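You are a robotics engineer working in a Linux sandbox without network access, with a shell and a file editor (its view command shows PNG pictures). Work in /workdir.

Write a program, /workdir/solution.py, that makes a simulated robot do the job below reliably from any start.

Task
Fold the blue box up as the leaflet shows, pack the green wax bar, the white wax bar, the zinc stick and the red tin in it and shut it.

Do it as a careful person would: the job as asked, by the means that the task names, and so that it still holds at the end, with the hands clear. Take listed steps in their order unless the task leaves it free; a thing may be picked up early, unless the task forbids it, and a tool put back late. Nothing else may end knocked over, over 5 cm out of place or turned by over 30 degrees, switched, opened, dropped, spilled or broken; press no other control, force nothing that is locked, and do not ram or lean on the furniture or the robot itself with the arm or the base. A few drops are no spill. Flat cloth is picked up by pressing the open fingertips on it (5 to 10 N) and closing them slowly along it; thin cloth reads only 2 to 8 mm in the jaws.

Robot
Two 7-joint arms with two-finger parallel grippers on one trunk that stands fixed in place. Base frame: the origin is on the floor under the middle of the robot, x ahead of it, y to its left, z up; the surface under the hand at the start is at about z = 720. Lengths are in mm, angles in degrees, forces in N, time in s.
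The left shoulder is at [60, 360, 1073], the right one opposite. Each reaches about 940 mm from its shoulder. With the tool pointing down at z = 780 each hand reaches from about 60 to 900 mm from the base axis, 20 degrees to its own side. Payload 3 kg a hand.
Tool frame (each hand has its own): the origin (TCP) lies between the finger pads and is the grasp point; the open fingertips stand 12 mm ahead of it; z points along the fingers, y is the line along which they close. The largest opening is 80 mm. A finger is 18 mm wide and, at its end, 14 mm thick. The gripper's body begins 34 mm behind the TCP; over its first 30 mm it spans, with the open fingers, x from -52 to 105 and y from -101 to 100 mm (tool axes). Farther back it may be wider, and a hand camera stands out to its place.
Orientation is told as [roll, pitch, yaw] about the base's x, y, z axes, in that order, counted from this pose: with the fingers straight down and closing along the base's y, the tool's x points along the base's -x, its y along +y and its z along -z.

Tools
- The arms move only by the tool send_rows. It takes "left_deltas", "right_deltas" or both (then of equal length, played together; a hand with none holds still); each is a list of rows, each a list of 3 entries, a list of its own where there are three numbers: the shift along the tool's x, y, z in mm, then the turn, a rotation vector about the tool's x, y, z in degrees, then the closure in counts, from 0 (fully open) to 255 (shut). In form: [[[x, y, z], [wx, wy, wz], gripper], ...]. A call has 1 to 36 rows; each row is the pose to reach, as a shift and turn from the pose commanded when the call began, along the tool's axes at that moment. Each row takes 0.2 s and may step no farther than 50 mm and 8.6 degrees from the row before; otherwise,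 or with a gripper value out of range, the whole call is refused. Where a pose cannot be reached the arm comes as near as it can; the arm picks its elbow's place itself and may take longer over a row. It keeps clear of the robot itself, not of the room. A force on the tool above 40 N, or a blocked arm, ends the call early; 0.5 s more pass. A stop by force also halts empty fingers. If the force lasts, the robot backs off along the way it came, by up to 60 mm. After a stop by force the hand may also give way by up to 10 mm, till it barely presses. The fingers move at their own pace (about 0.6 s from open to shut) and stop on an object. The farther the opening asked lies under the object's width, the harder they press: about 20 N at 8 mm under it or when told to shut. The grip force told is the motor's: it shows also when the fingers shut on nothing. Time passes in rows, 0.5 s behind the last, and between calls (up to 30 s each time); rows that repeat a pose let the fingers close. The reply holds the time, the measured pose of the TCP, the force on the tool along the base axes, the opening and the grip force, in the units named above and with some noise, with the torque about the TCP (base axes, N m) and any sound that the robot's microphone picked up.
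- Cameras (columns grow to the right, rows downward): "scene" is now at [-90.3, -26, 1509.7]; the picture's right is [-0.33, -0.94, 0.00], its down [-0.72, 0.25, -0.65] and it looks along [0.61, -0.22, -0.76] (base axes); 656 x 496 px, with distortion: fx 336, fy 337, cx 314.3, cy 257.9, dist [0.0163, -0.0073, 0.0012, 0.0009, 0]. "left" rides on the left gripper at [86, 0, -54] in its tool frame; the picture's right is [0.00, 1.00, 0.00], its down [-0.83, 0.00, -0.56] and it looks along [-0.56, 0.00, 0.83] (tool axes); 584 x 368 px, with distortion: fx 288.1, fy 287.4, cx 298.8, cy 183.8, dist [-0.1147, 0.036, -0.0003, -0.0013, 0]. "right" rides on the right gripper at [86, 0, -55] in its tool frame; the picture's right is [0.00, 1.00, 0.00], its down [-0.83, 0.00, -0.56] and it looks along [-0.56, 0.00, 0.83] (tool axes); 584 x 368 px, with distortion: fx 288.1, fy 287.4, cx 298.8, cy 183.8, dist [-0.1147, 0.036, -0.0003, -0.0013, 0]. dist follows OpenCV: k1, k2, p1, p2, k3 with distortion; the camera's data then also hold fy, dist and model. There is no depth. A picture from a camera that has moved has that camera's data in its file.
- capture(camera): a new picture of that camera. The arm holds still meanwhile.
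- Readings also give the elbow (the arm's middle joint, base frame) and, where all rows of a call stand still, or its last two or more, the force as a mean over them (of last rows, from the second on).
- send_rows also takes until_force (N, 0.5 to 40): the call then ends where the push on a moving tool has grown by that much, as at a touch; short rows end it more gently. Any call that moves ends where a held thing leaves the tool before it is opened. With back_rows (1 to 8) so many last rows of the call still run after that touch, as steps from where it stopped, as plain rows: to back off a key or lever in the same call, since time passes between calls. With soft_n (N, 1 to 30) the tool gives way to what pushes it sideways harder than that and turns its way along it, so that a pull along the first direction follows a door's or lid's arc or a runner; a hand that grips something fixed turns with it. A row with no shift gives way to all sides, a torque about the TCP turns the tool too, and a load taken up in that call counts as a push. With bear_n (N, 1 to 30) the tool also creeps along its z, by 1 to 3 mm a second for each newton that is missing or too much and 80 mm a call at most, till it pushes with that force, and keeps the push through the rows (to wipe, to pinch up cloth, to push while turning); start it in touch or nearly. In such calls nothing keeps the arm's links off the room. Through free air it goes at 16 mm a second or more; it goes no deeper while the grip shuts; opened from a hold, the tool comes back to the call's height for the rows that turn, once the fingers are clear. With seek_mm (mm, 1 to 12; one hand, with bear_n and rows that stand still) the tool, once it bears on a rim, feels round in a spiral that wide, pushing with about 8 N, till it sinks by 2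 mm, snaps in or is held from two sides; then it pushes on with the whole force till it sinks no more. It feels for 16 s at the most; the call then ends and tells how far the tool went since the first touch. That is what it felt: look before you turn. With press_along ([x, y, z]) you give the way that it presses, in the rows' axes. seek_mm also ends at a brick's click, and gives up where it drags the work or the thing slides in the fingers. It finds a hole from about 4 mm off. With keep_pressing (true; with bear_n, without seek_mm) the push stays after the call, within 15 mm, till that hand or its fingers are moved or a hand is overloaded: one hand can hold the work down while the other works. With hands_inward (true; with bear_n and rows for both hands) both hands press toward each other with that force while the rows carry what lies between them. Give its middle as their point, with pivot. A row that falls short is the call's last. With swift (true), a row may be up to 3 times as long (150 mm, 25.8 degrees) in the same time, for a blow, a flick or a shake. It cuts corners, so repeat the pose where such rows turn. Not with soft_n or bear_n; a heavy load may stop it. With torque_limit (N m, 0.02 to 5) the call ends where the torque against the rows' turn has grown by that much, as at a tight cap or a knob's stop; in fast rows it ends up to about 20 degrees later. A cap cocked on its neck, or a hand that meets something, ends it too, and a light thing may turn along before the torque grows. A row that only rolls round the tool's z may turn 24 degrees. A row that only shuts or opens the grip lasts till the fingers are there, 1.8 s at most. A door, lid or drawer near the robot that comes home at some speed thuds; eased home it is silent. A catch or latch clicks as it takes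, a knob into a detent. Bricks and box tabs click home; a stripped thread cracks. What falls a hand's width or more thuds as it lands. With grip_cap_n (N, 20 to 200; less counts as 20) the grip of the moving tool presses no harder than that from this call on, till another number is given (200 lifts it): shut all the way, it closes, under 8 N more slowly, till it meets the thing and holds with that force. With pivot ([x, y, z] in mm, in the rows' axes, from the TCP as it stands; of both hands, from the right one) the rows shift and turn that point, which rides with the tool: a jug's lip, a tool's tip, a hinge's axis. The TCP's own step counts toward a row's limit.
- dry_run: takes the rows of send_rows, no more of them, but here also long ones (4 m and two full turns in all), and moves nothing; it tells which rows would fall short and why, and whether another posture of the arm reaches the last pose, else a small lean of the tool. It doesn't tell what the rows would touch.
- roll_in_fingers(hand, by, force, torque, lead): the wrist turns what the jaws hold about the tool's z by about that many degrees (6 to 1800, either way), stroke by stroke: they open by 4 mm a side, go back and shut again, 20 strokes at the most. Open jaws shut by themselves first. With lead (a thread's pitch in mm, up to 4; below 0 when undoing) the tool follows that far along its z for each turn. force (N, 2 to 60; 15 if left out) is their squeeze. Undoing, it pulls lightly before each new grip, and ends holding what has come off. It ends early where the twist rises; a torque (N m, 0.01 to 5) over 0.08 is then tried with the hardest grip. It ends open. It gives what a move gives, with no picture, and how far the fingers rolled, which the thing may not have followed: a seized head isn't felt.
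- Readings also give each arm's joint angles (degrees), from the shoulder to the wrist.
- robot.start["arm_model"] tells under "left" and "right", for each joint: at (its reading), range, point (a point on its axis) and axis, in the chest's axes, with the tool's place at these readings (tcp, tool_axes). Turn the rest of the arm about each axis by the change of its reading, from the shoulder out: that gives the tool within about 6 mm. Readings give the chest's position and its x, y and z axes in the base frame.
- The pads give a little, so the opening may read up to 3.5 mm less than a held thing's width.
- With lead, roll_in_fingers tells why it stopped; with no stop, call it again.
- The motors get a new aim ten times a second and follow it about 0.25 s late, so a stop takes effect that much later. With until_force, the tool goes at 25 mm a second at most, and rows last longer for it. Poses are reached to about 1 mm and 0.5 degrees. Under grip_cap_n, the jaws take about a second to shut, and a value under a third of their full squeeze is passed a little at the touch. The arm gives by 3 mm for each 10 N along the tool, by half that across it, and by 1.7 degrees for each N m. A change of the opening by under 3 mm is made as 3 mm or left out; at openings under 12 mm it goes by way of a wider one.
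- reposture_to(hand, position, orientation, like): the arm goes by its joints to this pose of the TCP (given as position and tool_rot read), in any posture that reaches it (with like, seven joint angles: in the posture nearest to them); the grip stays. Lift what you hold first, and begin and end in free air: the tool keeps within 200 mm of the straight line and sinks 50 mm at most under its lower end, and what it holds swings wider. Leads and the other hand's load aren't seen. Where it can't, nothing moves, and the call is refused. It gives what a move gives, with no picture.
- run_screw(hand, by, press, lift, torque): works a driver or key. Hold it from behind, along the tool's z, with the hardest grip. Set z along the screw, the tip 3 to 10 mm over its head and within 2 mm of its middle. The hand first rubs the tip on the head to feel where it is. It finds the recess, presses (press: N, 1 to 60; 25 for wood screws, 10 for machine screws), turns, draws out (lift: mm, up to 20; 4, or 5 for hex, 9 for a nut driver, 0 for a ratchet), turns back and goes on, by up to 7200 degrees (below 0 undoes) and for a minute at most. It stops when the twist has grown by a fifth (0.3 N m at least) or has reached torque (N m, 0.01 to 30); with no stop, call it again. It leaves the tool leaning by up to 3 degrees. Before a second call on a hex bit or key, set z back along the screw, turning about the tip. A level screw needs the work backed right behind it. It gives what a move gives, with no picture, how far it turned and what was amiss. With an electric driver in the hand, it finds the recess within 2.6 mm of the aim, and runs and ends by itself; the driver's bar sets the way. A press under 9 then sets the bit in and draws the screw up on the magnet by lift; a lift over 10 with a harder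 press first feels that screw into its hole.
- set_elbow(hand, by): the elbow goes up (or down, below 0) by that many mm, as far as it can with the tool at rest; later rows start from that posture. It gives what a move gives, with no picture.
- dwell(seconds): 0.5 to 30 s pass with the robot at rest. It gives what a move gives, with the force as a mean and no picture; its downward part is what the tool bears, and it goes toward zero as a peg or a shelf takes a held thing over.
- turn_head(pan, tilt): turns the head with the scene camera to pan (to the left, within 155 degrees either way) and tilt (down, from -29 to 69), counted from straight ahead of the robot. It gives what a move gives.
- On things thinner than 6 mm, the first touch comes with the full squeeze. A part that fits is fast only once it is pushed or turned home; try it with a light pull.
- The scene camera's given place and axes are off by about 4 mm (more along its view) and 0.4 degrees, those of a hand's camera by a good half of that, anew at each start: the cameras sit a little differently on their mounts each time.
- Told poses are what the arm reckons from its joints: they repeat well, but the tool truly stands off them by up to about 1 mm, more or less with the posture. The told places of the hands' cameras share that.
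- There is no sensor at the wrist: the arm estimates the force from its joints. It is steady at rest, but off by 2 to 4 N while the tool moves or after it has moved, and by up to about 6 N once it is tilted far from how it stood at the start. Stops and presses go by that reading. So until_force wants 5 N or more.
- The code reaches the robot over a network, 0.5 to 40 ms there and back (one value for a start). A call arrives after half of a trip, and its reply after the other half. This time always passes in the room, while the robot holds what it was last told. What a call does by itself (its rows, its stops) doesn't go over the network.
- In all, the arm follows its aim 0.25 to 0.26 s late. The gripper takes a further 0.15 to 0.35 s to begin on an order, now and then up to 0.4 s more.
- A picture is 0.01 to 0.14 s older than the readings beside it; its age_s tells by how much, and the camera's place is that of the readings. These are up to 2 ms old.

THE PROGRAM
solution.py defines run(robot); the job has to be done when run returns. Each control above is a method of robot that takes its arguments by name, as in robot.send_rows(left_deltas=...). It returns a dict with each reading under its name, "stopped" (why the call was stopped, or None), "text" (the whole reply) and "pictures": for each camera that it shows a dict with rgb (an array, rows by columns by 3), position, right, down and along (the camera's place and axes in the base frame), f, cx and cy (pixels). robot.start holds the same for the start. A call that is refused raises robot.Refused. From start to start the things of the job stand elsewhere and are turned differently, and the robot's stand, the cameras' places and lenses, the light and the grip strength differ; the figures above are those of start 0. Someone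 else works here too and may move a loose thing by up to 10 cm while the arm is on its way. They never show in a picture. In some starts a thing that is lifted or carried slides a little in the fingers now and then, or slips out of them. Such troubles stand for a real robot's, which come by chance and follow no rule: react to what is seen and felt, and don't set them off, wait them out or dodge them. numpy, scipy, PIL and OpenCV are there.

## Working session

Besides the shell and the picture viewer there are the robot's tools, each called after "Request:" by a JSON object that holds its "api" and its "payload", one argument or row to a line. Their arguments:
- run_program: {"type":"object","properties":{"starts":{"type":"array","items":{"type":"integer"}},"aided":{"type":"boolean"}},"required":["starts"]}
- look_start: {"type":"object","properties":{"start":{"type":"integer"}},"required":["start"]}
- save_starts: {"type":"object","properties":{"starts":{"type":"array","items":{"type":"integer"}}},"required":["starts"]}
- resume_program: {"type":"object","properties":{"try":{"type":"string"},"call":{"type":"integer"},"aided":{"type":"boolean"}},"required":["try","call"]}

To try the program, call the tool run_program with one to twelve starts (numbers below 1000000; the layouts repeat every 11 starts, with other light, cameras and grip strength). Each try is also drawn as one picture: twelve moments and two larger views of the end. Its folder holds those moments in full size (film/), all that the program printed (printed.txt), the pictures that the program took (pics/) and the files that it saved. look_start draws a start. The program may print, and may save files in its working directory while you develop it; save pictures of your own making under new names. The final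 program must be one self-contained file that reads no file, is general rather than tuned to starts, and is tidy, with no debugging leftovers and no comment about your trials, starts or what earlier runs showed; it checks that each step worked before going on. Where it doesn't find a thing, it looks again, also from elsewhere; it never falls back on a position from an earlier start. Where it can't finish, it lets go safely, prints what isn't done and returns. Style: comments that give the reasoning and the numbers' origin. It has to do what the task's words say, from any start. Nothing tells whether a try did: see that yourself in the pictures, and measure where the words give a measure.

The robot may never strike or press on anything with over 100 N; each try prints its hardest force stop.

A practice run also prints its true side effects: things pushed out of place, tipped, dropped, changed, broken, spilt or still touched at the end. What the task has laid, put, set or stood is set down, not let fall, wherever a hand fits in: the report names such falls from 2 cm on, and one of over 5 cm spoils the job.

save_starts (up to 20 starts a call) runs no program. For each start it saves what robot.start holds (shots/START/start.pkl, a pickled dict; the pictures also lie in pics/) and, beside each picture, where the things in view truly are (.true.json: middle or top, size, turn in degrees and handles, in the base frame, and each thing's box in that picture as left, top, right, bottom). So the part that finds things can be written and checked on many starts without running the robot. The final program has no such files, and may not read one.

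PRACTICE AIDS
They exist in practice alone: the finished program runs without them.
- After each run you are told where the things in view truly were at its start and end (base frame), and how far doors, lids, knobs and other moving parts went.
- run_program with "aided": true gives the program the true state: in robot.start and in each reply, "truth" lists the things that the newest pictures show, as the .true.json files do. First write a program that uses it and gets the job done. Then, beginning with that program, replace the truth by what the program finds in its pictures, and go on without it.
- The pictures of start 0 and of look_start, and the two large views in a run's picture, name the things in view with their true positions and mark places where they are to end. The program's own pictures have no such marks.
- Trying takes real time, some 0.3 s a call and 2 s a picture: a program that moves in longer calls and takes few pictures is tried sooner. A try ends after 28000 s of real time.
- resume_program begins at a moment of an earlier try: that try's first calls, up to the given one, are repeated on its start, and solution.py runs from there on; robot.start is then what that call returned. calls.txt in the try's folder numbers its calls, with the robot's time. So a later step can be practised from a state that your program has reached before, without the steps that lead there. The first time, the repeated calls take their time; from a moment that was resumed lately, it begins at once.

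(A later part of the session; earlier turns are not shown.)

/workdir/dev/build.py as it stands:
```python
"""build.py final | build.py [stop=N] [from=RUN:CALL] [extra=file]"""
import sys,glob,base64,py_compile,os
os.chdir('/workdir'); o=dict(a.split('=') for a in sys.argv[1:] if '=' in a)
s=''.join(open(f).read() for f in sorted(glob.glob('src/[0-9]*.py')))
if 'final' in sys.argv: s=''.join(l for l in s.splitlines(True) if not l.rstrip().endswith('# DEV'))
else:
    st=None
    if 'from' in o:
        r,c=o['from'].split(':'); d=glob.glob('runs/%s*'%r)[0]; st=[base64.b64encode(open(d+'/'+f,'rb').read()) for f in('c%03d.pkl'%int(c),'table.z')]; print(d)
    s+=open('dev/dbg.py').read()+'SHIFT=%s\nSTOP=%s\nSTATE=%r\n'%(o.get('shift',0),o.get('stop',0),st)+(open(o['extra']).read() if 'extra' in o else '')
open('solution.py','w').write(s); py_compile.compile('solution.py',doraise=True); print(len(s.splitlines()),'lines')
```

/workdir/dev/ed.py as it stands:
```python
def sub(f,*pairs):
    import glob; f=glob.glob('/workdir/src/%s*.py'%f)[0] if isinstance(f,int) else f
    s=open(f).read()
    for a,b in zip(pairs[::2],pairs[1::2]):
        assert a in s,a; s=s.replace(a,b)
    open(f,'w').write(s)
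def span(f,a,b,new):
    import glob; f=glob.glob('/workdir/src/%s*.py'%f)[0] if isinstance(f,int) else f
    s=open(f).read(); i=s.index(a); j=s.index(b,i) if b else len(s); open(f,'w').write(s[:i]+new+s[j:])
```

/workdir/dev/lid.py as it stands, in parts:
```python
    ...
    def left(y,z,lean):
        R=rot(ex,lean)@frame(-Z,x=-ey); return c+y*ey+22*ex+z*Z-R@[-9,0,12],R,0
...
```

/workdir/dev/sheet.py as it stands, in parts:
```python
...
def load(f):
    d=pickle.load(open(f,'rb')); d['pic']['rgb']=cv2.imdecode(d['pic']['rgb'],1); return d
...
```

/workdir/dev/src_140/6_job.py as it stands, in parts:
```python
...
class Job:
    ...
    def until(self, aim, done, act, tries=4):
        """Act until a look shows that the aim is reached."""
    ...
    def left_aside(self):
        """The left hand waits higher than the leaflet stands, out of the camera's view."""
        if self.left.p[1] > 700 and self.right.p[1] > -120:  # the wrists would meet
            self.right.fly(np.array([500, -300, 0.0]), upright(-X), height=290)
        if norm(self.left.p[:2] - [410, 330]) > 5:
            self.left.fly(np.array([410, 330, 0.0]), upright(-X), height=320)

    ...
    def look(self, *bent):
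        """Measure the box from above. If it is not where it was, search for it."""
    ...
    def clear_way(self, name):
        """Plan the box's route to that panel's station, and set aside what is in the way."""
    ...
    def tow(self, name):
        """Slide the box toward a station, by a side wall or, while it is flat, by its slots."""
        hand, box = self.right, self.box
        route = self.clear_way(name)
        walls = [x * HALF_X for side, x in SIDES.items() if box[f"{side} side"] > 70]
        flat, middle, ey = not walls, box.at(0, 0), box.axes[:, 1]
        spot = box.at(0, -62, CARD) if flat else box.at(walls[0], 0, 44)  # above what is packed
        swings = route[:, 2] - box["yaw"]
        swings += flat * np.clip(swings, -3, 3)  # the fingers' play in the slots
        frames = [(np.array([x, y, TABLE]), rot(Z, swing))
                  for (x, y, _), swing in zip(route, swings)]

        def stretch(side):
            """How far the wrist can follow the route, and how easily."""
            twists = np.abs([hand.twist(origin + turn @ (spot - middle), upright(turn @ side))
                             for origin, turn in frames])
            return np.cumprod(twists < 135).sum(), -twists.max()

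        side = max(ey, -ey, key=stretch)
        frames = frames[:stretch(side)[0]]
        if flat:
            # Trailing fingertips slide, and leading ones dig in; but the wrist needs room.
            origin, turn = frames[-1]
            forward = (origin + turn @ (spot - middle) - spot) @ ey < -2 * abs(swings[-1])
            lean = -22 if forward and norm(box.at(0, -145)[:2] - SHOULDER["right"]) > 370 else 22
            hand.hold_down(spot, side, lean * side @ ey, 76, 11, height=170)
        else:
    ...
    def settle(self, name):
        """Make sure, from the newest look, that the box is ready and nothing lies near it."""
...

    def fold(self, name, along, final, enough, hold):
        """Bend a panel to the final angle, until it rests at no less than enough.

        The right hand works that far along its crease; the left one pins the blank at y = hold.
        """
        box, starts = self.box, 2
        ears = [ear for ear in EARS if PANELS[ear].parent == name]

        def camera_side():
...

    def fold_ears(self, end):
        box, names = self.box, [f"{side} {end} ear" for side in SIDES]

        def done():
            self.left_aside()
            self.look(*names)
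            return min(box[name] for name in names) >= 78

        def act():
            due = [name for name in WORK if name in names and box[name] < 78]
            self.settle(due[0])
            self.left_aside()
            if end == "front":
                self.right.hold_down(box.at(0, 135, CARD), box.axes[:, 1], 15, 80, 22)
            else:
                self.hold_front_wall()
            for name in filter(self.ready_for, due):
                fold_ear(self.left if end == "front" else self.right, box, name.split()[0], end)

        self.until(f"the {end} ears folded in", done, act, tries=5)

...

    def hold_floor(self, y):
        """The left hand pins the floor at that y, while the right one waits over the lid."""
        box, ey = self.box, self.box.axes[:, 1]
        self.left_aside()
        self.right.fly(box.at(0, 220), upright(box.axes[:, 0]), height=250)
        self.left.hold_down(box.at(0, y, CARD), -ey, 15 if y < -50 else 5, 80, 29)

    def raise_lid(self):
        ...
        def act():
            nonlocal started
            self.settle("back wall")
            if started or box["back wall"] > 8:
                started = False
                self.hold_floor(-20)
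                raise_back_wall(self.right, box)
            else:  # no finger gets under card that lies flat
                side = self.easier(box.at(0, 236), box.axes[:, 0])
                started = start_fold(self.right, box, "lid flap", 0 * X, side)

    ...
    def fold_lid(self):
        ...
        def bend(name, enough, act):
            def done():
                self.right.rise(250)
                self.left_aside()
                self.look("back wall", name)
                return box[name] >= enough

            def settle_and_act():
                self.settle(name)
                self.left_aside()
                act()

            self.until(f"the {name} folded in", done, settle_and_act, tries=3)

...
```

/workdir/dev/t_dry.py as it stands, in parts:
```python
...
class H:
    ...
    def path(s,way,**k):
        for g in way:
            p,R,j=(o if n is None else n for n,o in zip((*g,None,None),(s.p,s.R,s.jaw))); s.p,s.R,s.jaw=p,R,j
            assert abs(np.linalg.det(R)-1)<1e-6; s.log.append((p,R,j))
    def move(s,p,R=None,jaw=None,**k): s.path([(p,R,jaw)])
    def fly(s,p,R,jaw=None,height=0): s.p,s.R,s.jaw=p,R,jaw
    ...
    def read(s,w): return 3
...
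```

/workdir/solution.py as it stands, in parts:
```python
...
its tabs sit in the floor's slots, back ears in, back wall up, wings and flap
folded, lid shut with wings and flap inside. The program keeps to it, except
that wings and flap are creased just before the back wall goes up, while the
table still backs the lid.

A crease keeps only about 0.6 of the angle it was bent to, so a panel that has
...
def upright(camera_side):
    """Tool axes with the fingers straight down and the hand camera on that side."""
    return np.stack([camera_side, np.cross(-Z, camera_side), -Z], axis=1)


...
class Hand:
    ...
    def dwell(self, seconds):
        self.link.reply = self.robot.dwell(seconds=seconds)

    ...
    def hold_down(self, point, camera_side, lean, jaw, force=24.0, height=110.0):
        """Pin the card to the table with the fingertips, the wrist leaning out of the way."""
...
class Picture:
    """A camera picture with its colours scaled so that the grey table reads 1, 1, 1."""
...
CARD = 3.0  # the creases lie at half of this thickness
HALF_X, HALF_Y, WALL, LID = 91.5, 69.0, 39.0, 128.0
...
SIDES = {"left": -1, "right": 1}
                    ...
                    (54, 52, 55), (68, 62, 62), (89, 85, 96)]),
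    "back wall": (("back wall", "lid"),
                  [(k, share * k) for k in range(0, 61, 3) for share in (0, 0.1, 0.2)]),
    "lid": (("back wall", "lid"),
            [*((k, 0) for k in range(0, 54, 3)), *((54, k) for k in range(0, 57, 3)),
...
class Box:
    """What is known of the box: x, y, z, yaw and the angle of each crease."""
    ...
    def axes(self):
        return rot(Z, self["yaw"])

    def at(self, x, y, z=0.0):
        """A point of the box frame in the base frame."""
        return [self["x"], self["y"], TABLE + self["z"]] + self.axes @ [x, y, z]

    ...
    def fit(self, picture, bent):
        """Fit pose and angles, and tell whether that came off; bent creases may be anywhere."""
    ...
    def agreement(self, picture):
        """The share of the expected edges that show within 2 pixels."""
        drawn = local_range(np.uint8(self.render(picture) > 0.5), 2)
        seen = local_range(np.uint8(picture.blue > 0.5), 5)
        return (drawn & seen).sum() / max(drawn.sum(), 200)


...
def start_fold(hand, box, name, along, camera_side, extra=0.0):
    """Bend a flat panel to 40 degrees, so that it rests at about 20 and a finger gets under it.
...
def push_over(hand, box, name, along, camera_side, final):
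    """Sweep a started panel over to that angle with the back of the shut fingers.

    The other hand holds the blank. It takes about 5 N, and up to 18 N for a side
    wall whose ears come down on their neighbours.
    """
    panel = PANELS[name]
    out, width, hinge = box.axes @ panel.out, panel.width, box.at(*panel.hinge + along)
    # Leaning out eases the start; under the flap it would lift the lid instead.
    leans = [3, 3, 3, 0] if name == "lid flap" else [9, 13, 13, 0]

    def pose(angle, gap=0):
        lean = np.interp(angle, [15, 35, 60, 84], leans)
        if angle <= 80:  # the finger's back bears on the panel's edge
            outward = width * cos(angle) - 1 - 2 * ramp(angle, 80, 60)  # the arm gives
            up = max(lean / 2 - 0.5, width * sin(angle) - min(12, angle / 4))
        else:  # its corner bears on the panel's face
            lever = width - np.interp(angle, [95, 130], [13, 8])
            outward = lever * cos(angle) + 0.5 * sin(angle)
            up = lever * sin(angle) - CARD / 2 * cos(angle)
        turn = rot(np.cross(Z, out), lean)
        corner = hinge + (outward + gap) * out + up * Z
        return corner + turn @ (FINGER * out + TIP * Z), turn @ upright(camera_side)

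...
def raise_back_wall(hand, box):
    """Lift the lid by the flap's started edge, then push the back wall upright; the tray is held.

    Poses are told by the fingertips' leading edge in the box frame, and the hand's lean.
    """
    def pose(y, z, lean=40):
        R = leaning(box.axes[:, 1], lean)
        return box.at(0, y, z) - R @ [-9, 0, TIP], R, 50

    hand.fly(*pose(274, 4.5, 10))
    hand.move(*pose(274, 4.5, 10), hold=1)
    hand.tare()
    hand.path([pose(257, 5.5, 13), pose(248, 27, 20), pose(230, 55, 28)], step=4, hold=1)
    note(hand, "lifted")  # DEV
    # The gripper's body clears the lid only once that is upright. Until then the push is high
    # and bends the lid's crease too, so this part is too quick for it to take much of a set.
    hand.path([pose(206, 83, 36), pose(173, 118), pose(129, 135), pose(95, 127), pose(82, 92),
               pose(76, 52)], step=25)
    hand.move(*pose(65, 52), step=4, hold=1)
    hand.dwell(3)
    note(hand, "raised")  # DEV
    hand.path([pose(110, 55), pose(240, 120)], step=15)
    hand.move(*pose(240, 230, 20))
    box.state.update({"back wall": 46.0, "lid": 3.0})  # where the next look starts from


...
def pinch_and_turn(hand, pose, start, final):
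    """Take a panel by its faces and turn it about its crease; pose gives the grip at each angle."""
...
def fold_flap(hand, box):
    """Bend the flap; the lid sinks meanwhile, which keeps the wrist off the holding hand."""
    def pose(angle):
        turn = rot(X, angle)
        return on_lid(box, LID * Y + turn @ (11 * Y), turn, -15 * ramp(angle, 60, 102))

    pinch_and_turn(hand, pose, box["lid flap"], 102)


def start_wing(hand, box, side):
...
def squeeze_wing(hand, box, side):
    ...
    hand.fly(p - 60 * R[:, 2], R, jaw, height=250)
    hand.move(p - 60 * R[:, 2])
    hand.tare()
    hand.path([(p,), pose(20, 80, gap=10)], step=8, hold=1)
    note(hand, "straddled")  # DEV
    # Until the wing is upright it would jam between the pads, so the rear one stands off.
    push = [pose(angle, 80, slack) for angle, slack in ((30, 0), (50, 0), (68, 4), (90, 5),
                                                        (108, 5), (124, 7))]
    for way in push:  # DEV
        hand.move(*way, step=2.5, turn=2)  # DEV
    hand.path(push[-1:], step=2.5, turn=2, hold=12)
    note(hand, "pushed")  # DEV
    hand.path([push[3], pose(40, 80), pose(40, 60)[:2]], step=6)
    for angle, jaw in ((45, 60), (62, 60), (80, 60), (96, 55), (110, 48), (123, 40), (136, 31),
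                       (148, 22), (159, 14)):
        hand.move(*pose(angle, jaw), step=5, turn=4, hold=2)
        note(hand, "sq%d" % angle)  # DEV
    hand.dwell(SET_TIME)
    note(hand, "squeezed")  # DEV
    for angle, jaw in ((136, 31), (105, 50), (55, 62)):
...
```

```bash
cd /workdir && cat dev/ed.py && cat > /tmp/e1.py <<'E'
exec(open('dev/ed.py').read())
sub(1,'''folded, lid shut with wings and flap inside. The program keeps to it, except
that wings and flap are creased just before the back wall goes up, while the
table still backs the lid.
''','''folded, lid shut with wings and flap inside. One hand pins the box while the
other bends it, and the right hand's camera measures every crease afterwards.
''')
sub(3,'''    "back wall": (("back wall", "lid"),
                  [(k, share * k) for k in range(0, 61, 3) for share in (0, 0.1, 0.2)]),
''','''    "back wall": (("back wall", "lid"), [(k, k / 15) for k in range(0, 64, 3)]),
''')
sub(5,'''    # Leaning out eases the start; under the flap it would lift the lid instead.
    leans = [3, 3, 3, 0] if name == "lid flap" else [9, 13, 13, 0]

    def pose(angle, gap=0):
        lean = np.interp(angle, [15, 35, 60, 84], leans)
''','''
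    def pose(angle, gap=0):
        lean = np.interp(angle, [15, 35, 60, 84], [9, 13, 13, 0])  # outward, to ease the start
''',
'''    box.state.update({"back wall": 46.0, "lid": 3.0})  # where the next look starts from
''','''    # The next look starts from where these creases usually come to rest.
    box.state.update({"back wall": 45.0, "lid": 3.0, "lid flap": 29.0})
''',
'''    for way in push:  # DEV
        hand.move(*way, step=2.5, turn=2)  # DEV
    hand.path(push[-1:], step=2.5, turn=2, hold=12)
''','''    for key in push:
        hand.move(*key, step=2.5, turn=2)
    hand.dwell(3)
''')
sub(6,'''        """Slide the box toward a station, by a side wall or, while it is flat, by its slots."""''',
'''        """Slide the box toward a station, by a wall or, while it is flat, by its slots."""''',
'''        flat, middle, ey = not walls, box.at(0, 0), box.axes[:, 1]
        spot = box.at(0, -62, CARD) if flat else box.at(walls[0], 0, 44)  # above what is packed
''','''        flat, middle, (ex, ey, _) = not walls, box.at(0, 0), box.axes.T
        spot, along = box.at(0, -62, CARD) if flat else box.at(walls[0], 0, 44), ey
        if box["back wall"] > 10:  # the raised lid leaves the gripper room only at the front
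            spot, along = box.at(0, 3.5 - HALF_Y, 44), ex
''',
'''        side = max(ey, -ey, key=stretch)''','''        side = max(along, -along, key=stretch)''',
'''done, settle_and_act, tries=3)''','''done, settle_and_act, tries=6)''')
span(6,'''    def fold(self, name, along, final, enough, hold):''','''    def fold_ears(self, end):''','''    def raise_side(self, side):
        """The right hand works near the side's back end, clear of the left one at the front."""
        box, name, starts = self.box, f"{side} side", 2

        def done():
            self.left_aside()
            self.look(name, f"{side} front ear", f"{side} back ear")
            return box[name] >= 85

        def act():
            nonlocal starts
            self.settle(name)
            ey = box.axes[:, 1]
            if starts and box[name] < 65:
                # From above, a started panel looks much like a flat one, so the grip has to tell.
                held = start_fold(self.right, box, name, 45 * Y, ey)
                starts = 0 if held else starts - 1
                return
            starts = 2
            self.left_aside()
            waiting = box.at(0, 200), upright(ey), 0, 130
            self.right.fly(*waiting)
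            self.left.hold_down(box.at(0, -100, CARD), -ey, 15, 80, 29)
            push_over(self.right, box, name, 45 * Y, ey, 152)
            self.right.fly(*waiting)

        self.until(f"the {name} folded up", done, act, tries=18)

    def raise_sides(self):
        self.clear_way("left side")
        for side in SIDES:
            self.raise_side(side)

''')
sub(6,'''    def hold_floor(self, y):
        """The left hand pins the floor at that y, while the right one waits over the lid."""''','''    def hold_floor(self):
        """The left hand pins the tray's floor, while the right one waits over the lid."""''',
'''box.at(0, y, CARD), -ey, 15 if y < -50 else 5, 80, 29)''','''box.at(0, -20, CARD), -ey, 5, 80, 29)''',
'''                self.hold_floor(-20)
                raise_back''','''                self.hold_floor()
                raise_back''',
'''            self.hold_floor(-20)
            (start''','''            self.hold_floor()
            (start''')
E
python3 /tmp/e1.py && python3 dev/build.py && grep -n "def fold_ears" -B8 -A3 src/6_job.py && awk 'length>100' src/*.py | grep -v DEV; cat > dev/t_shape2.py <<'E'
import sys,os,pickle,glob; sys.path.insert(0,'/workdir'); os.chdir('/tmp')
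import solution as S, numpy as np, cv2
from multiprocessing import Pool
cases=[(406,'lid flap',{'lid flap':f}) for f in (15,22,29,36,45)]+[(431,'lid flap',{'lid flap':f}) for f in (20,29,40)]
def one(a):
    c,name,pre=a
    d=pickle.load(open(f'/workdir/runs/140_start250/d{c}_hand.pkl','rb')); d['pic']['rgb']=cv2.imdecode(d['pic']['rgb'],1); P=S.Picture(d['pic'],d['bias'])
    b=S.Box(); b.state=dict(d['state']); b.state.update(pre); out=''
    for i in range(2):
        ok=b.fit(P,['back wall',name]); T=d['truth']
        out+=f"{c} {pre} {ok} {b.agreement(P):.2f} "+' '.join(f"{n[:7]} {b[n]:.0f}/{T[n]['now'] if n in T else -99:.0f}" for n in('back wall','lid','lid flap'))+' || '
    return out
with Pool(2) as p: print('\n'.join(p.map(one,cases)))
E
time python3 dev/t_shape2.py; python3 dev/t_dry.py | tail -12
```

```text
def sub(f,*pairs):
    import glob; f=glob.glob('/workdir/src/%s*.py'%f)[0] if isinstance(f,int) else f
    s=open(f).read()
    for a,b in zip(pairs[::2],pairs[1::2]):
        assert a in s,a; s=s.replace(a,b)
    open(f,'w').write(s)
def span(f,a,b,new):
    import glob; f=glob.glob('/workdir/src/%s*.py'%f)[0] if isinstance(f,int) else f
    s=open(f).read(); i=s.index(a); j=s.index(b,i) if b else len(s); open(f,'w').write(s[:i]+new+s[j:])
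2010 lines
481-
482-        self.until(f"the {name} folded up", done, act, tries=18)
483-
484-    def raise_sides(self):
485-        self.clear_way("left side")
486-        for side in SIDES:
487-            self.raise_side(side)
488-
489:    def fold_ears(self, end):
490-        box, names = self.box, [f"{side} {end} ear" for side in SIDES]
491-
492-        def done():
406 {'lid flap': 15} True 0.82 back wa 48/44 lid 3/3 lid fla 17/29 || 406 {'lid flap': 15} True 0.90 back wa 47/44 lid 3/3 lid fla 23/29 || 
406 {'lid flap': 22} True 0.97 back wa 45/44 lid 3/3 lid fla 30/29 || 406 {'lid flap': 22} True 0.97 back wa 45/44 lid 3/3 lid fla 30/29 || 
406 {'lid flap': 29} True 0.97 back wa 45/44 lid 3/3 lid fla 30/29 || 406 {'lid flap': 29} True 0.97 back wa 45/44 lid 3/3 lid fla 30/29 || 
406 {'lid flap': 36} True 0.97 back wa 45/44 lid 3/3 lid fla 30/29 || 406 {'lid flap': 36} True 0.97 back wa 45/44 lid 3/3 lid fla 30/29 || 
406 {'lid flap': 45} True 0.98 back wa 44/44 lid 3/3 lid fla 33/29 || 406 {'lid flap': 45} True 0.97 back wa 45/44 lid 3/3 lid fla 30/29 || 
431 {'lid flap': 20} True 0.81 back wa 48/44 lid 3/3 lid fla 29/59 || 431 {'lid flap': 20} True 0.86 back wa 47/44 lid 3/3 lid fla 33/59 || 
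431 {'lid flap': 29} True 0.97 back wa 45/44 lid 3/3 lid fla 57/59 || 431 {'lid flap': 29} True 0.98 back wa 45/44 lid 3/3 lid fla 57/59 || 
431 {'lid flap': 40} True 0.98 back wa 45/44 lid 3/3 lid fla 57/59 || 431 {'lid flap': 40} True 0.98 back wa 45/44 lid 3/3 lid fla 57/59 || 
raise_back_wall ()
fold_flap ()
start_wing ('right',)
squeeze_wing ('right',)
squeeze_wing ('left',)
real	0m8.144s
user	0m14.684s
sys	0m0.895s
```

```bash
cd /workdir && cat > /tmp/e2.py <<'E'
exec(open('dev/ed.py').read())
sub(5,'''    pinch_and_turn(hand, pose, box["lid flap"], 102)
''','''    pinch_and_turn(hand, pose, box["lid flap"], 102)
    box.state["lid flap"] = 58.0
''')
E
python3 /tmp/e2.py && python3 dev/build.py && python3 -c "
import ast;ast.parse(open('solution.py').read())" && python3 -m pyflakes solution.py 2>/dev/null | head; grep -n "self.fold(" solution.py; grep -n "FROM\|STOP\|SHIFT" solution.py | head
```

```text
2011 lines
1992:        if len(steps)<=STOP: raise GiveUp('dev stop')
2008:    return steps[-s["steps"]-SHIFT:]
2009:SHIFT=0
2010:STOP=0
```

Request:
{"api": "run_program", "payload": {
  "starts": [275,276,277,278,279,280,281,282,283,284,285],
  "aided": true
}}

```text
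start 275: the program ran to its end; ended at 1224 s after 637 calls; force stops 0; side effects: none; picture: runs/141_start275/film.png
truly, at the start (base frame, mm): blue box middle [682.0, -387.0, 721.0], turned 61.0 degrees; green wax bar middle [535.0, -80.0, 732.0], turned 129.0 degrees; blue box inside top [680.0, -386.0, 723.0], turned 61.0 degrees; white wax bar middle [445.0, -22.0, 732.0], turned 76.0 degrees; zinc stick middle [496.0, -570.0, 733.0], turned -40.0 degrees; red tin middle [574.0, -564.0, 731.0], turned 84.0 degrees; blue box right lid wing middle [577.0, -215.0, 721.0], turned to 0.0 degrees (shut 90.0, open 0.0); blue box left lid wing middle [480.0, -393.0, 721.0], turned to 0.0 degrees (shut 90.0, open 0.0); leaflet middle [893.0, -3.0, 853.0], turned -72.0 degrees; blue box right back ear middle [658.0, -248.0, 721.0], turned to 0.0 degrees (shut 90.0, open 0.0); blue box left back ear middle [551.0, -443.0, 721.0], turned to 0.0 degrees (shut 90.0, open 0.0); blue box lid flap middle [461.0, -267.0, 721.0], turned to 0.0 degrees (shut 90.0, open 0.0); blue box lid middle [531.0, -305.0, 721.0], turned to 0.0 degrees (shut 90.0, open 0.0); blue box right side middle [735.0, -290.0, 721.0], turned to 0.0 degrees (shut 90.0, open 0.0); blue box back wall middle [604.0, -345.0, 721.0], turned to -0.0 degrees (shut 90.0, open 0.0); blue box left side middle [629.0, -485.0, 721.0], turned to 0.0 degrees (shut 90.0, open 0.0)
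truly, at the end (base frame, mm): blue box middle [541.0, -205.0, 722.0], turned -170.0 degrees; green wax bar middle [501.0, 29.0, 732.0], turned 166.0 degrees; blue box inside top [542.0, -206.0, 723.0], turned -170.0 degrees; white wax bar middle [546.0, 128.0, 732.0], turned 80.0 degrees; zinc stick middle [699.0, 2.0, 733.0], turned 15.0 degrees; red tin middle [465.0, 200.0, 731.0], turned 159.0 degrees; blue box lid middle [572.0, -374.0, 721.0], turned to 0.0 degrees (shut 90.0, open 0.0); blue box left back ear middle [621.0, -256.0, 741.0], turned to 93.5 degrees (shut 90.0, open 0.0); blue box lid flap middle [585.0, -450.0, 730.0], turned to 33.9 degrees (shut 90.0, open 0.0); blue box left lid wing middle [672.0, -359.0, 722.0], turned to 0.1 degrees (shut 90.0, open 0.0); blue box back wall middle [557.0, -292.0, 722.0], turned to -0.0 degrees (shut 90.0, open 0.0); blue box right back ear middle [484.0, -281.0, 741.0], turned to 91.9 degrees (shut 90.0, open 0.0); blue box right lid wing middle [472.0, -395.0, 722.0], turned to 0.1 degrees (shut 90.0, open 0.0); blue box left side middle [631.0, -189.0, 741.0], turned to 89.9 degrees (shut 90.0, open 0.0); blue box right side middle [451.0, -221.0, 741.0], turned to 88.8 degrees (shut 90.0, open 0.0); blue box wall top middle [530.0, -140.0, 761.0], turned to 87.5 degrees (shut 90.0, open 0.0)
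truly, parts that move: blue box right lid wing turns from 90 (shut) to 0 (open) degrees: 0 at the start, 0 to 0.1 on the way, 0.1 at the end; blue box left lid wing turns from 90 (shut) to 0 (open) degrees: 0 at the start, 0 to 0.1 on the way, 0.1 at the end; blue box right back ear turns from 90 (shut) to 0 (open) degrees: 0 at the start, -21.8 to 156.4 on the way, 91.9 at the end; blue box left back ear turns from 90 (shut) to 0 (open) degrees: 0 at the start, -45.6 to 158.7 on the way, 93.5 at the end; blue box lid flap turns from 90 (shut) to 0 (open) degrees: 0 at the start, 0 to 60.9 on the way, 33.9 at the end; blue box lid turns from 90 (shut) to 0 (open) degrees: 0 at the start, 0 to 0.7 on the way, 0 at the end; blue box right side turns from 90 (shut) to 0 (open) degrees: 0 at the start, 0 to 145.5 on the way, 88.8 at the end; blue box back wall turns from 90 (shut) to 0 (open) degrees: -0 at the start, -0.5 to 1.1 on the way, -0 at the end
Getting the green wax bar out of the way: the jaws did not get the green wax bar
Stopped: could not get the back wall raised. Not done: raise the back wall; fold the flap and the wings; pack the four things; shut the lid.

start 276: the program ran to its end; ended at 1491 s after 795 calls; force stops 0; side effects: none; picture: runs/141_start276/film.png
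truly, at the start (base frame, mm): blue box middle [540.0, -422.0, 721.0], turned -114.0 degrees; green wax bar middle [469.0, -183.0, 732.0], turned 96.0 degrees; blue box inside top [541.0, -422.0, 723.0], turned -114.0 degrees; white wax bar middle [499.0, -59.0, 732.0], turned -29.0 degrees; zinc stick middle [477.0, -639.0, 733.0], turned 130.0 degrees; red tin middle [586.0, -694.0, 731.0], turned -2.0 degrees; blue box right front ear middle [412.0, -486.0, 721.0], turned to 0.0 degrees (shut 90.0, open 0.0); blue box wall top middle [438.0, -376.0, 721.0], turned to -0.0 degrees (shut 90.0, open 0.0); blue box front wall middle [458.0, -386.0, 721.0], turned to -0.0 degrees (shut 90.0, open 0.0); blue box inner wall middle [417.0, -367.0, 721.0], turned to 0.0 degrees (shut 90.0, open 0.0); blue box right side middle [494.0, -523.0, 721.0], turned to 0.0 degrees (shut 90.0, open 0.0); blue box left front ear middle [503.0, -284.0, 721.0], turned to 0.0 degrees (shut 90.0, open 0.0); blue box right back ear middle [575.0, -559.0, 721.0], turned to 0.0 degrees (shut 90.0, open 0.0); blue box back wall middle [621.0, -458.0, 721.0], turned to -0.0 degrees (shut 90.0, open 0.0); blue box left side middle [585.0, -320.0, 721.0], turned to 0.0 degrees (shut 90.0, open 0.0); leaflet middle [766.0, -4.0, 853.0], turned -91.0 degrees
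truly, at the end (base frame, mm): blue box middle [515.0, -237.0, 721.0], turned -176.0 degrees; green wax bar middle [566.0, -222.0, 735.0], turned 94.0 degrees; blue box inside top [515.0, -239.0, 723.0], turned -176.0 degrees; white wax bar middle [462.0, -229.0, 735.0], turned -86.0 degrees; blue box lid middle [515.0, -244.0, 760.0], turned to 93.7 degrees (shut 90.0, open 0.0); blue box left back ear middle [589.0, -298.0, 741.0], turned to 89.2 degrees (shut 90.0, open 0.0); blue box back wall middle [520.0, -307.0, 741.0], turned to 86.8 degrees (shut 90.0, open 0.0); blue box left lid wing middle [601.0, -236.0, 745.0], turned to 93.8 degrees (shut 90.0, open 0.0); blue box left side middle [606.0, -230.0, 741.0], turned to 89.2 degrees (shut 90.0, open 0.0); blue box wall top middle [510.0, -171.0, 761.0], turned to 87.8 degrees (shut 90.0, open 0.0); blue box lid flap middle [510.0, -179.0, 744.0], turned to 85.6 degrees (shut 90.0, open 0.0); blue box inner wall middle [510.0, -175.0, 742.0], turned to 91.2 degrees (shut 90.0, open 0.0); blue box left front ear middle [577.0, -166.0, 741.0], turned to 89.5 degrees (shut 90.0, open 0.0); blue box right lid wing middle [429.0, -248.0, 745.0], turned to 93.8 degrees (shut 90.0, open 0.0); blue box front wall middle [510.0, -168.0, 741.0], turned to 89.2 degrees (shut 90.0, open 0.0); blue box right side middle [423.0, -244.0, 741.0], turned to 89.0 degrees (shut 90.0, open 0.0)
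truly, parts that move: blue box right front ear turns from 90 (shut) to 0 (open) degrees: 0 at the start, -27.8 to 151.2 on the way, 89.5 at the end; blue box wall top turns from 90 (shut) to 0 (open) degrees: -0 at the start, -0 to 98.5 on the way, 87.8 at the end; blue box front wall turns from 90 (shut) to 0 (open) degrees: -0 at the start, -0.1 to 91.7 on the way, 89.2 at the end; blue box inner wall turns from 90 (shut) to 0 (open) degrees: 0 at the start, -0.5 to 110.6 on the way, 91.2 at the end; blue box right side turns from 90 (shut) to 0 (open) degrees: 0 at the start, 0 to 148 on the way, 89 at the end; blue box left front ear turns from 90 (shut) to 0 (open) degrees: 0 at the start, -49 to 151.8 on the way, 89.5 at the end; blue box right back ear turns from 90 (shut) to 0 (open) degrees: 0 at the start, -27.8 to 156.6 on the way, 89.2 at the end; blue box back wall turns from 90 (shut) to 0 (open) degrees: -0 at the start, -0.5 to 90.8 on the way, 86.8 at the end
Getting the white wax bar out of the way: stopped in row 1 (right hand): the held thing left the tool; the commanded pose is now the measured one
The box is folded, packed and shut.

start 277: the program ran to its end; ended at 1418 s after 754 calls; force stops 0; side effects: none; picture: runs/141_start277/film.png
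truly, at the start (base frame, mm): blue box middle [616.0, -222.0, 721.0], turned -62.0 degrees; green wax bar middle [422.0, -23.0, 732.0], turned 138.0 degrees; blue box inside top [617.0, -222.0, 723.0], turned -62.0 degrees; white wax bar middle [563.0, -27.0, 732.0], turned 36.0 degrees; zinc stick middle [600.0, -482.0, 733.0], turned -62.0 degrees; red tin middle [665.0, -444.0, 731.0], turned 94.0 degrees; blue box right front ear middle [588.0, -363.0, 721.0], turned to 0.0 degrees (shut 90.0, open 0.0); blue box inner wall middle [497.0, -285.0, 721.0], turned to 0.0 degrees (shut 90.0, open 0.0); blue box wall top middle [517.0, -275.0, 721.0], turned to -0.0 degrees (shut 90.0, open 0.0); blue box front wall middle [537.0, -264.0, 721.0], turned to -0.0 degrees (shut 90.0, open 0.0); blue box right side middle [668.0, -321.0, 721.0], turned to 0.0 degrees (shut 90.0, open 0.0); blue box left side middle [564.0, -124.0, 721.0], turned to 0.0 degrees (shut 90.0, open 0.0); blue box left back ear middle [641.0, -83.0, 721.0], turned to 0.0 degrees (shut 90.0, open 0.0); blue box left front ear middle [484.0, -167.0, 721.0], turned to 0.0 degrees (shut 90.0, open 0.0); blue box left lid wing middle [722.0, -51.0, 721.0], turned to 0.0 degrees (shut 90.0, open 0.0); blue box right back ear middle [745.0, -279.0, 721.0], turned to 0.0 degrees (shut 90.0, open 0.0)
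truly, at the end (base frame, mm): blue box middle [534.0, -203.0, 721.0], turned -167.0 degrees; green wax bar middle [585.0, -181.0, 735.0], turned 101.0 degrees; blue box inside top [534.0, -204.0, 723.0], turned -167.0 degrees; white wax bar middle [482.0, -202.0, 735.0], turned 103.0 degrees; zinc stick middle [546.0, -247.0, 736.0], turned 13.0 degrees; red tin middle [532.0, -190.0, 734.0], turned 121.0 degrees; blue box lid middle [536.0, -210.0, 760.0], turned to 93.7 degrees (shut 90.0, open 0.0); blue box left back ear middle [616.0, -252.0, 741.0], turned to 89.2 degrees (shut 90.0, open 0.0); blue box back wall middle [550.0, -271.0, 741.0], turned to 86.8 degrees (shut 90.0, open 0.0); blue box left lid wing middle [620.0, -188.0, 745.0], turned to 89.8 degrees (shut 90.0, open 0.0); blue box left side middle [624.0, -182.0, 741.0], turned to 89.2 degrees (shut 90.0, open 0.0); blue box wall top middle [519.0, -138.0, 761.0], turned to 88.4 degrees (shut 90.0, open 0.0); blue box right back ear middle [481.0, -283.0, 741.0], turned to 89.2 degrees (shut 90.0, open 0.0); blue box lid flap middle [521.0, -146.0, 744.0], turned to 85.5 degrees (shut 90.0, open 0.0); blue box inner wall middle [520.0, -142.0, 742.0], turned to 90.6 degrees (shut 90.0, open 0.0); blue box left front ear middle [585.0, -123.0, 741.0], turned to 89.5 degrees (shut 90.0, open 0.0)
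truly, parts that move: blue box right front ear turns from 90 (shut) to 0 (open) degrees: 0 at the start, -16.1 to 146.8 on the way, 89.5 at the end; blue box inner wall turns from 90 (shut) to 0 (open) degrees: 0 at the start, -1 to 104.8 on the way, 90.6 at the end; blue box wall top turns from 90 (shut) to 0 (open) degrees: -0 at the start, -0 to 98.5 on the way, 88.4 at the end; blue box front wall turns from 90 (shut) to 0 (open) degrees: -0 at the start, -0.1 to 91.7 on the way, 89.2 at the end; blue box right side turns from 90 (shut) to 0 (open) degrees: 0 at the start, 0 to 143.4 on the way, 89.1 at the end; blue box left side turns from 90 (shut) to 0 (open) degrees: 0 at the start, 0 to 152 on the way, 89.2 at the end; blue box left back ear turns from 90 (shut) to 0 (open) degrees: 0 at the start, -43.1 to 158.8 on the way, 89.2 at the end; blue box left front ear turns from 90 (shut) to 0 (open) degrees: 0 at the start, -42.5 to 153 on the way, 89.5 at the end
Getting the green wax bar packed: the jaws did not get the green wax bar
Getting the green wax bar packed: the right arm falls short
The box is folded, packed and shut.

start 278: the program ran to its end; ended at 1661 s after 876 calls; force stops 0; side effects: none; picture: runs/141_start278/film.png
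truly, at the start (base frame, mm): blue box middle [572.0, -365.0, 721.0], turned -85.0 degrees; green wax bar middle [458.0, -117.0, 732.0], turned 63.0 degrees; blue box inside top [574.0, -365.0, 723.0], turned -85.0 degrees; white wax bar middle [601.0, -67.0, 732.0], turned 10.0 degrees; zinc stick middle [697.0, -638.0, 733.0], turned 127.0 degrees; red tin middle [679.0, -547.0, 731.0], turned -15.0 degrees; blue box right front ear middle [492.0, -483.0, 721.0], turned to 0.0 degrees (shut 90.0, open 0.0); blue box inner wall middle [439.0, -376.0, 721.0], turned to 0.0 degrees (shut 90.0, open 0.0); blue box wall top middle [461.0, -374.0, 721.0], turned to -0.0 degrees (shut 90.0, open 0.0); blue box front wall middle [484.0, -372.0, 721.0], turned to -0.0 degrees (shut 90.0, open 0.0); blue box right side middle [582.0, -476.0, 721.0], turned to 0.0 degrees (shut 90.0, open 0.0); blue box left front ear middle [473.0, -262.0, 721.0], turned to 0.0 degrees (shut 90.0, open 0.0); blue box right back ear middle [669.0, -468.0, 721.0], turned to 0.0 degrees (shut 90.0, open 0.0); blue box left side middle [563.0, -254.0, 721.0], turned to 0.0 degrees (shut 90.0, open 0.0); blue box back wall middle [661.0, -357.0, 721.0], turned to -0.0 degrees (shut 90.0, open 0.0); blue box left back ear middle [651.0, -247.0, 721.0], turned to 0.0 degrees (shut 90.0, open 0.0)
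truly, at the end (base frame, mm): blue box middle [535.0, -230.0, 721.0], turned -164.0 degrees; green wax bar middle [583.0, -205.0, 735.0], turned 106.0 degrees; blue box inside top [536.0, -232.0, 723.0], turned -164.0 degrees; white wax bar middle [484.0, -235.0, 735.0], turned -74.0 degrees; zinc stick middle [549.0, -273.0, 736.0], turned -164.0 degrees; red tin middle [532.0, -220.0, 734.0], turned 25.0 degrees; blue box lid middle [537.0, -237.0, 760.0], turned to 93.3 degrees (shut 90.0, open 0.0); blue box left back ear middle [620.0, -274.0, 741.0], turned to 89.2 degrees (shut 90.0, open 0.0); blue box back wall middle [555.0, -298.0, 741.0], turned to 86.7 degrees (shut 90.0, open 0.0); blue box left lid wing middle [619.0, -211.0, 746.0], turned to 94.7 degrees (shut 90.0, open 0.0); blue box left side middle [623.0, -205.0, 741.0], turned to 89.6 degrees (shut 90.0, open 0.0); blue box wall top middle [517.0, -167.0, 761.0], turned to 89.6 degrees (shut 90.0, open 0.0); blue box lid flap middle [519.0, -175.0, 745.0], turned to 85.9 degrees (shut 90.0, open 0.0); blue box right back ear middle [487.0, -313.0, 741.0], turned to 89.2 degrees (shut 90.0, open 0.0); blue box inner wall middle [518.0, -170.0, 741.0], turned to 89.4 degrees (shut 90.0, open 0.0); blue box left front ear middle [582.0, -148.0, 741.0], turned to 89.5 degrees (shut 90.0, open 0.0)
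truly, parts that move: blue box right front ear turns from 90 (shut) to 0 (open) degrees: 0 at the start, -28.5 to 153.5 on the way, 89.5 at the end; blue box inner wall turns from 90 (shut) to 0 (open) degrees: 0 at the start, -0.6 to 105 on the way, 89.4 at the end; blue box wall top turns from 90 (shut) to 0 (open) degrees: -0 at the start, -0 to 98.5 on the way, 89.6 at the end; blue box front wall turns from 90 (shut) to 0 (open) degrees: -0 at the start, -0.1 to 91.7 on the way, 89.2 at the end; blue box right side turns from 90 (shut) to 0 (open) degrees: 0 at the start, 0 to 148.4 on the way, 89.3 at the end; blue box left front ear turns from 90 (shut) to 0 (open) degrees: 0 at the start, -32.7 to 151.8 on the way, 89.5 at the end; blue box right back ear turns from 90 (shut) to 0 (open) degrees: 0 at the start, -29.2 to 157.4 on the way, 89.2 at the end; blue box left side turns from 90 (shut) to 0 (open) degrees: 0 at the start, 0 to 149.5 on the way, 89.6 at the end
The box is folded, packed and shut.

start 279: the program ran to its end; ended at 1741 s after 911 calls; force stops 0; side effects: none; picture: runs/141_start279/film.png
truly, at the start (base frame, mm): blue box middle [501.0, -463.0, 721.0], turned -111.0 degrees; green wax bar middle [592.0, -187.0, 732.0], turned 119.0 degrees; blue box inside top [503.0, -464.0, 723.0], turned -111.0 degrees; white wax bar middle [540.0, -80.0, 732.0], turned 147.0 degrees; zinc stick middle [641.0, -709.0, 733.0], turned -55.0 degrees; red tin middle [435.0, -691.0, 731.0], turned 151.0 degrees; blue box right front ear middle [378.0, -535.0, 721.0], turned to 0.0 degrees (shut 90.0, open 0.0); blue box right side middle [461.0, -567.0, 721.0], turned to 0.0 degrees (shut 90.0, open 0.0); blue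 box front wall middle [418.0, -432.0, 721.0], turned to -0.0 degrees (shut 90.0, open 0.0); blue box wall top middle [397.0, -424.0, 721.0], turned to -0.0 degrees (shut 90.0, open 0.0); blue box inner wall middle [376.0, -416.0, 721.0], turned to 0.0 degrees (shut 90.0, open 0.0); blue box right back ear middle [544.0, -598.0, 721.0], turned to 0.0 degrees (shut 90.0, open 0.0); blue box back wall middle [584.0, -495.0, 721.0], turned to -0.0 degrees (shut 90.0, open 0.0); blue box left front ear middle [456.0, -328.0, 721.0], turned to 0.0 degrees (shut 90.0, open 0.0); blue box left side middle [541.0, -359.0, 721.0], turned to 0.0 degrees (shut 90.0, open 0.0); blue box right lid wing middle [628.0, -620.0, 721.0], turned to 0.0 degrees (shut 90.0, open 0.0)
truly, at the end (base frame, mm): blue box middle [535.0, -192.0, 721.0], turned -166.0 degrees; green wax bar middle [584.0, -169.0, 735.0], turned 104.0 degrees; blue box inside top [535.0, -193.0, 723.0], turned -166.0 degrees; white wax bar middle [483.0, -197.0, 735.0], turned 104.0 degrees; blue box lid middle [537.0, -198.0, 760.0], turned to 93.6 degrees (shut 90.0, open 0.0); blue box left back ear middle [619.0, -238.0, 741.0], turned to 89.2 degrees (shut 90.0, open 0.0); blue box back wall middle [552.0, -260.0, 741.0], turned to 86.8 degrees (shut 90.0, open 0.0); blue box left lid wing middle [619.0, -175.0, 746.0], turned to 94.8 degrees (shut 90.0, open 0.0); blue box left side middle [624.0, -169.0, 741.0], turned to 89.2 degrees (shut 90.0, open 0.0); blue box wall top middle [518.0, -128.0, 761.0], turned to 84.9 degrees (shut 90.0, open 0.0); blue box lid flap middle [520.0, -136.0, 744.0], turned to 85.7 degrees (shut 90.0, open 0.0); blue box inner wall middle [519.0, -131.0, 742.0], turned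 to 94.0 degrees (shut 90.0, open 0.0); blue box left front ear middle [584.0, -111.0, 741.0], turned to 89.5 degrees (shut 90.0, open 0.0); blue box right lid wing middle [453.0, -218.0, 746.0], turned to 93.9 degrees (shut 90.0, open 0.0); blue box front wall middle [517.0, -124.0, 741.0], turned to 89.2 degrees (shut 90.0, open 0.0); blue box right side middle [446.0, -215.0, 741.0], turned to 89.0 degrees (shut 90.0, open 0.0)
truly, parts that move: blue box right front ear turns from 90 (shut) to 0 (open) degrees: 0 at the start, -21.8 to 149.6 on the way, 89.5 at the end; blue box right side turns from 90 (shut) to 0 (open) degrees: 0 at the start, 0 to 145.6 on the way, 89 at the end; blue box front wall turns from 90 (shut) to 0 (open) degrees: -0 at the start, -0.1 to 91.7 on the way, 89.2 at the end; blue box wall top turns from 90 (shut) to 0 (open) degrees: -0 at the start, -0 to 98.6 on the way, 84.9 at the end; blue box inner wall turns from 90 (shut) to 0 (open) degrees: 0 at the start, -0.3 to 112.7 on the way, 94 at the end; blue box right back ear turns from 90 (shut) to 0 (open) degrees: 0 at the start, -22.2 to 157.5 on the way, 89.3 at the end; blue box back wall turns from 90 (shut) to 0 (open) degrees: -0 at the start, -0.5 to 91 on the way, 86.8 at the end; blue box left front ear turns from 90 (shut) to 0 (open) degrees: 0 at the start, -34 to 151.9 on the way, 89.5 at the end
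Sliding the box: stopped in row 15 (right hand): the force on the tool changed by as much as was asked; the commanded pose now lies on the row's line, as far along as the tool got
Sliding the box: stopped in row 11 (right hand): the force on the tool changed by as much as was asked; the commanded pose now lies on the row's line, as far along as the tool got
Getting the red tin packed: stopped in row 4 (right hand): the held thing left the tool; the commanded pose is now the measured one
The box is folded, packed and shut.

start 280: the program ran to its end; ended at 1489 s after 785 calls; force stops 0; side effects: none; picture: runs/141_start280/film.png
truly, at the start (base frame, mm): blue box middle [623.0, -259.0, 721.0], turned -90.0 degrees; green wax bar middle [567.0, 66.0, 732.0], turned 90.0 degrees; blue box inside top [624.0, -259.0, 723.0], turned -90.0 degrees; white wax bar middle [502.0, -65.0, 732.0], turned 173.0 degrees; zinc stick middle [599.0, -562.0, 733.0], turned -116.0 degrees; red tin middle [683.0, -492.0, 731.0], turned -135.0 degrees; leaflet middle [710.0, 154.0, 853.0], turned -79.0 degrees; blue box left side middle [623.0, -148.0, 721.0], turned to 0.0 degrees (shut 90.0, open 0.0); blue box left front ear middle [533.0, -148.0, 721.0], turned to 0.0 degrees (shut 90.0, open 0.0); blue box left back ear middle [711.0, -148.0, 721.0], turned to 0.0 degrees (shut 90.0, open 0.0); blue box right front ear middle [533.0, -370.0, 721.0], turned to 0.0 degrees (shut 90.0, open 0.0); blue box inner wall middle [489.0, -259.0, 721.0], turned to 0.0 degrees (shut 90.0, open 0.0); blue box left lid wing middle [797.0, -158.0, 721.0], turned to 0.0 degrees (shut 90.0, open 0.0); blue box wall top middle [511.0, -259.0, 721.0], turned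 to -0.0 degrees (shut 90.0, open 0.0); blue box front wall middle [534.0, -259.0, 721.0], turned to -0.0 degrees (shut 90.0, open 0.0); blue box back wall middle [711.0, -259.0, 721.0], turned to -0.0 degrees (shut 90.0, open 0.0)
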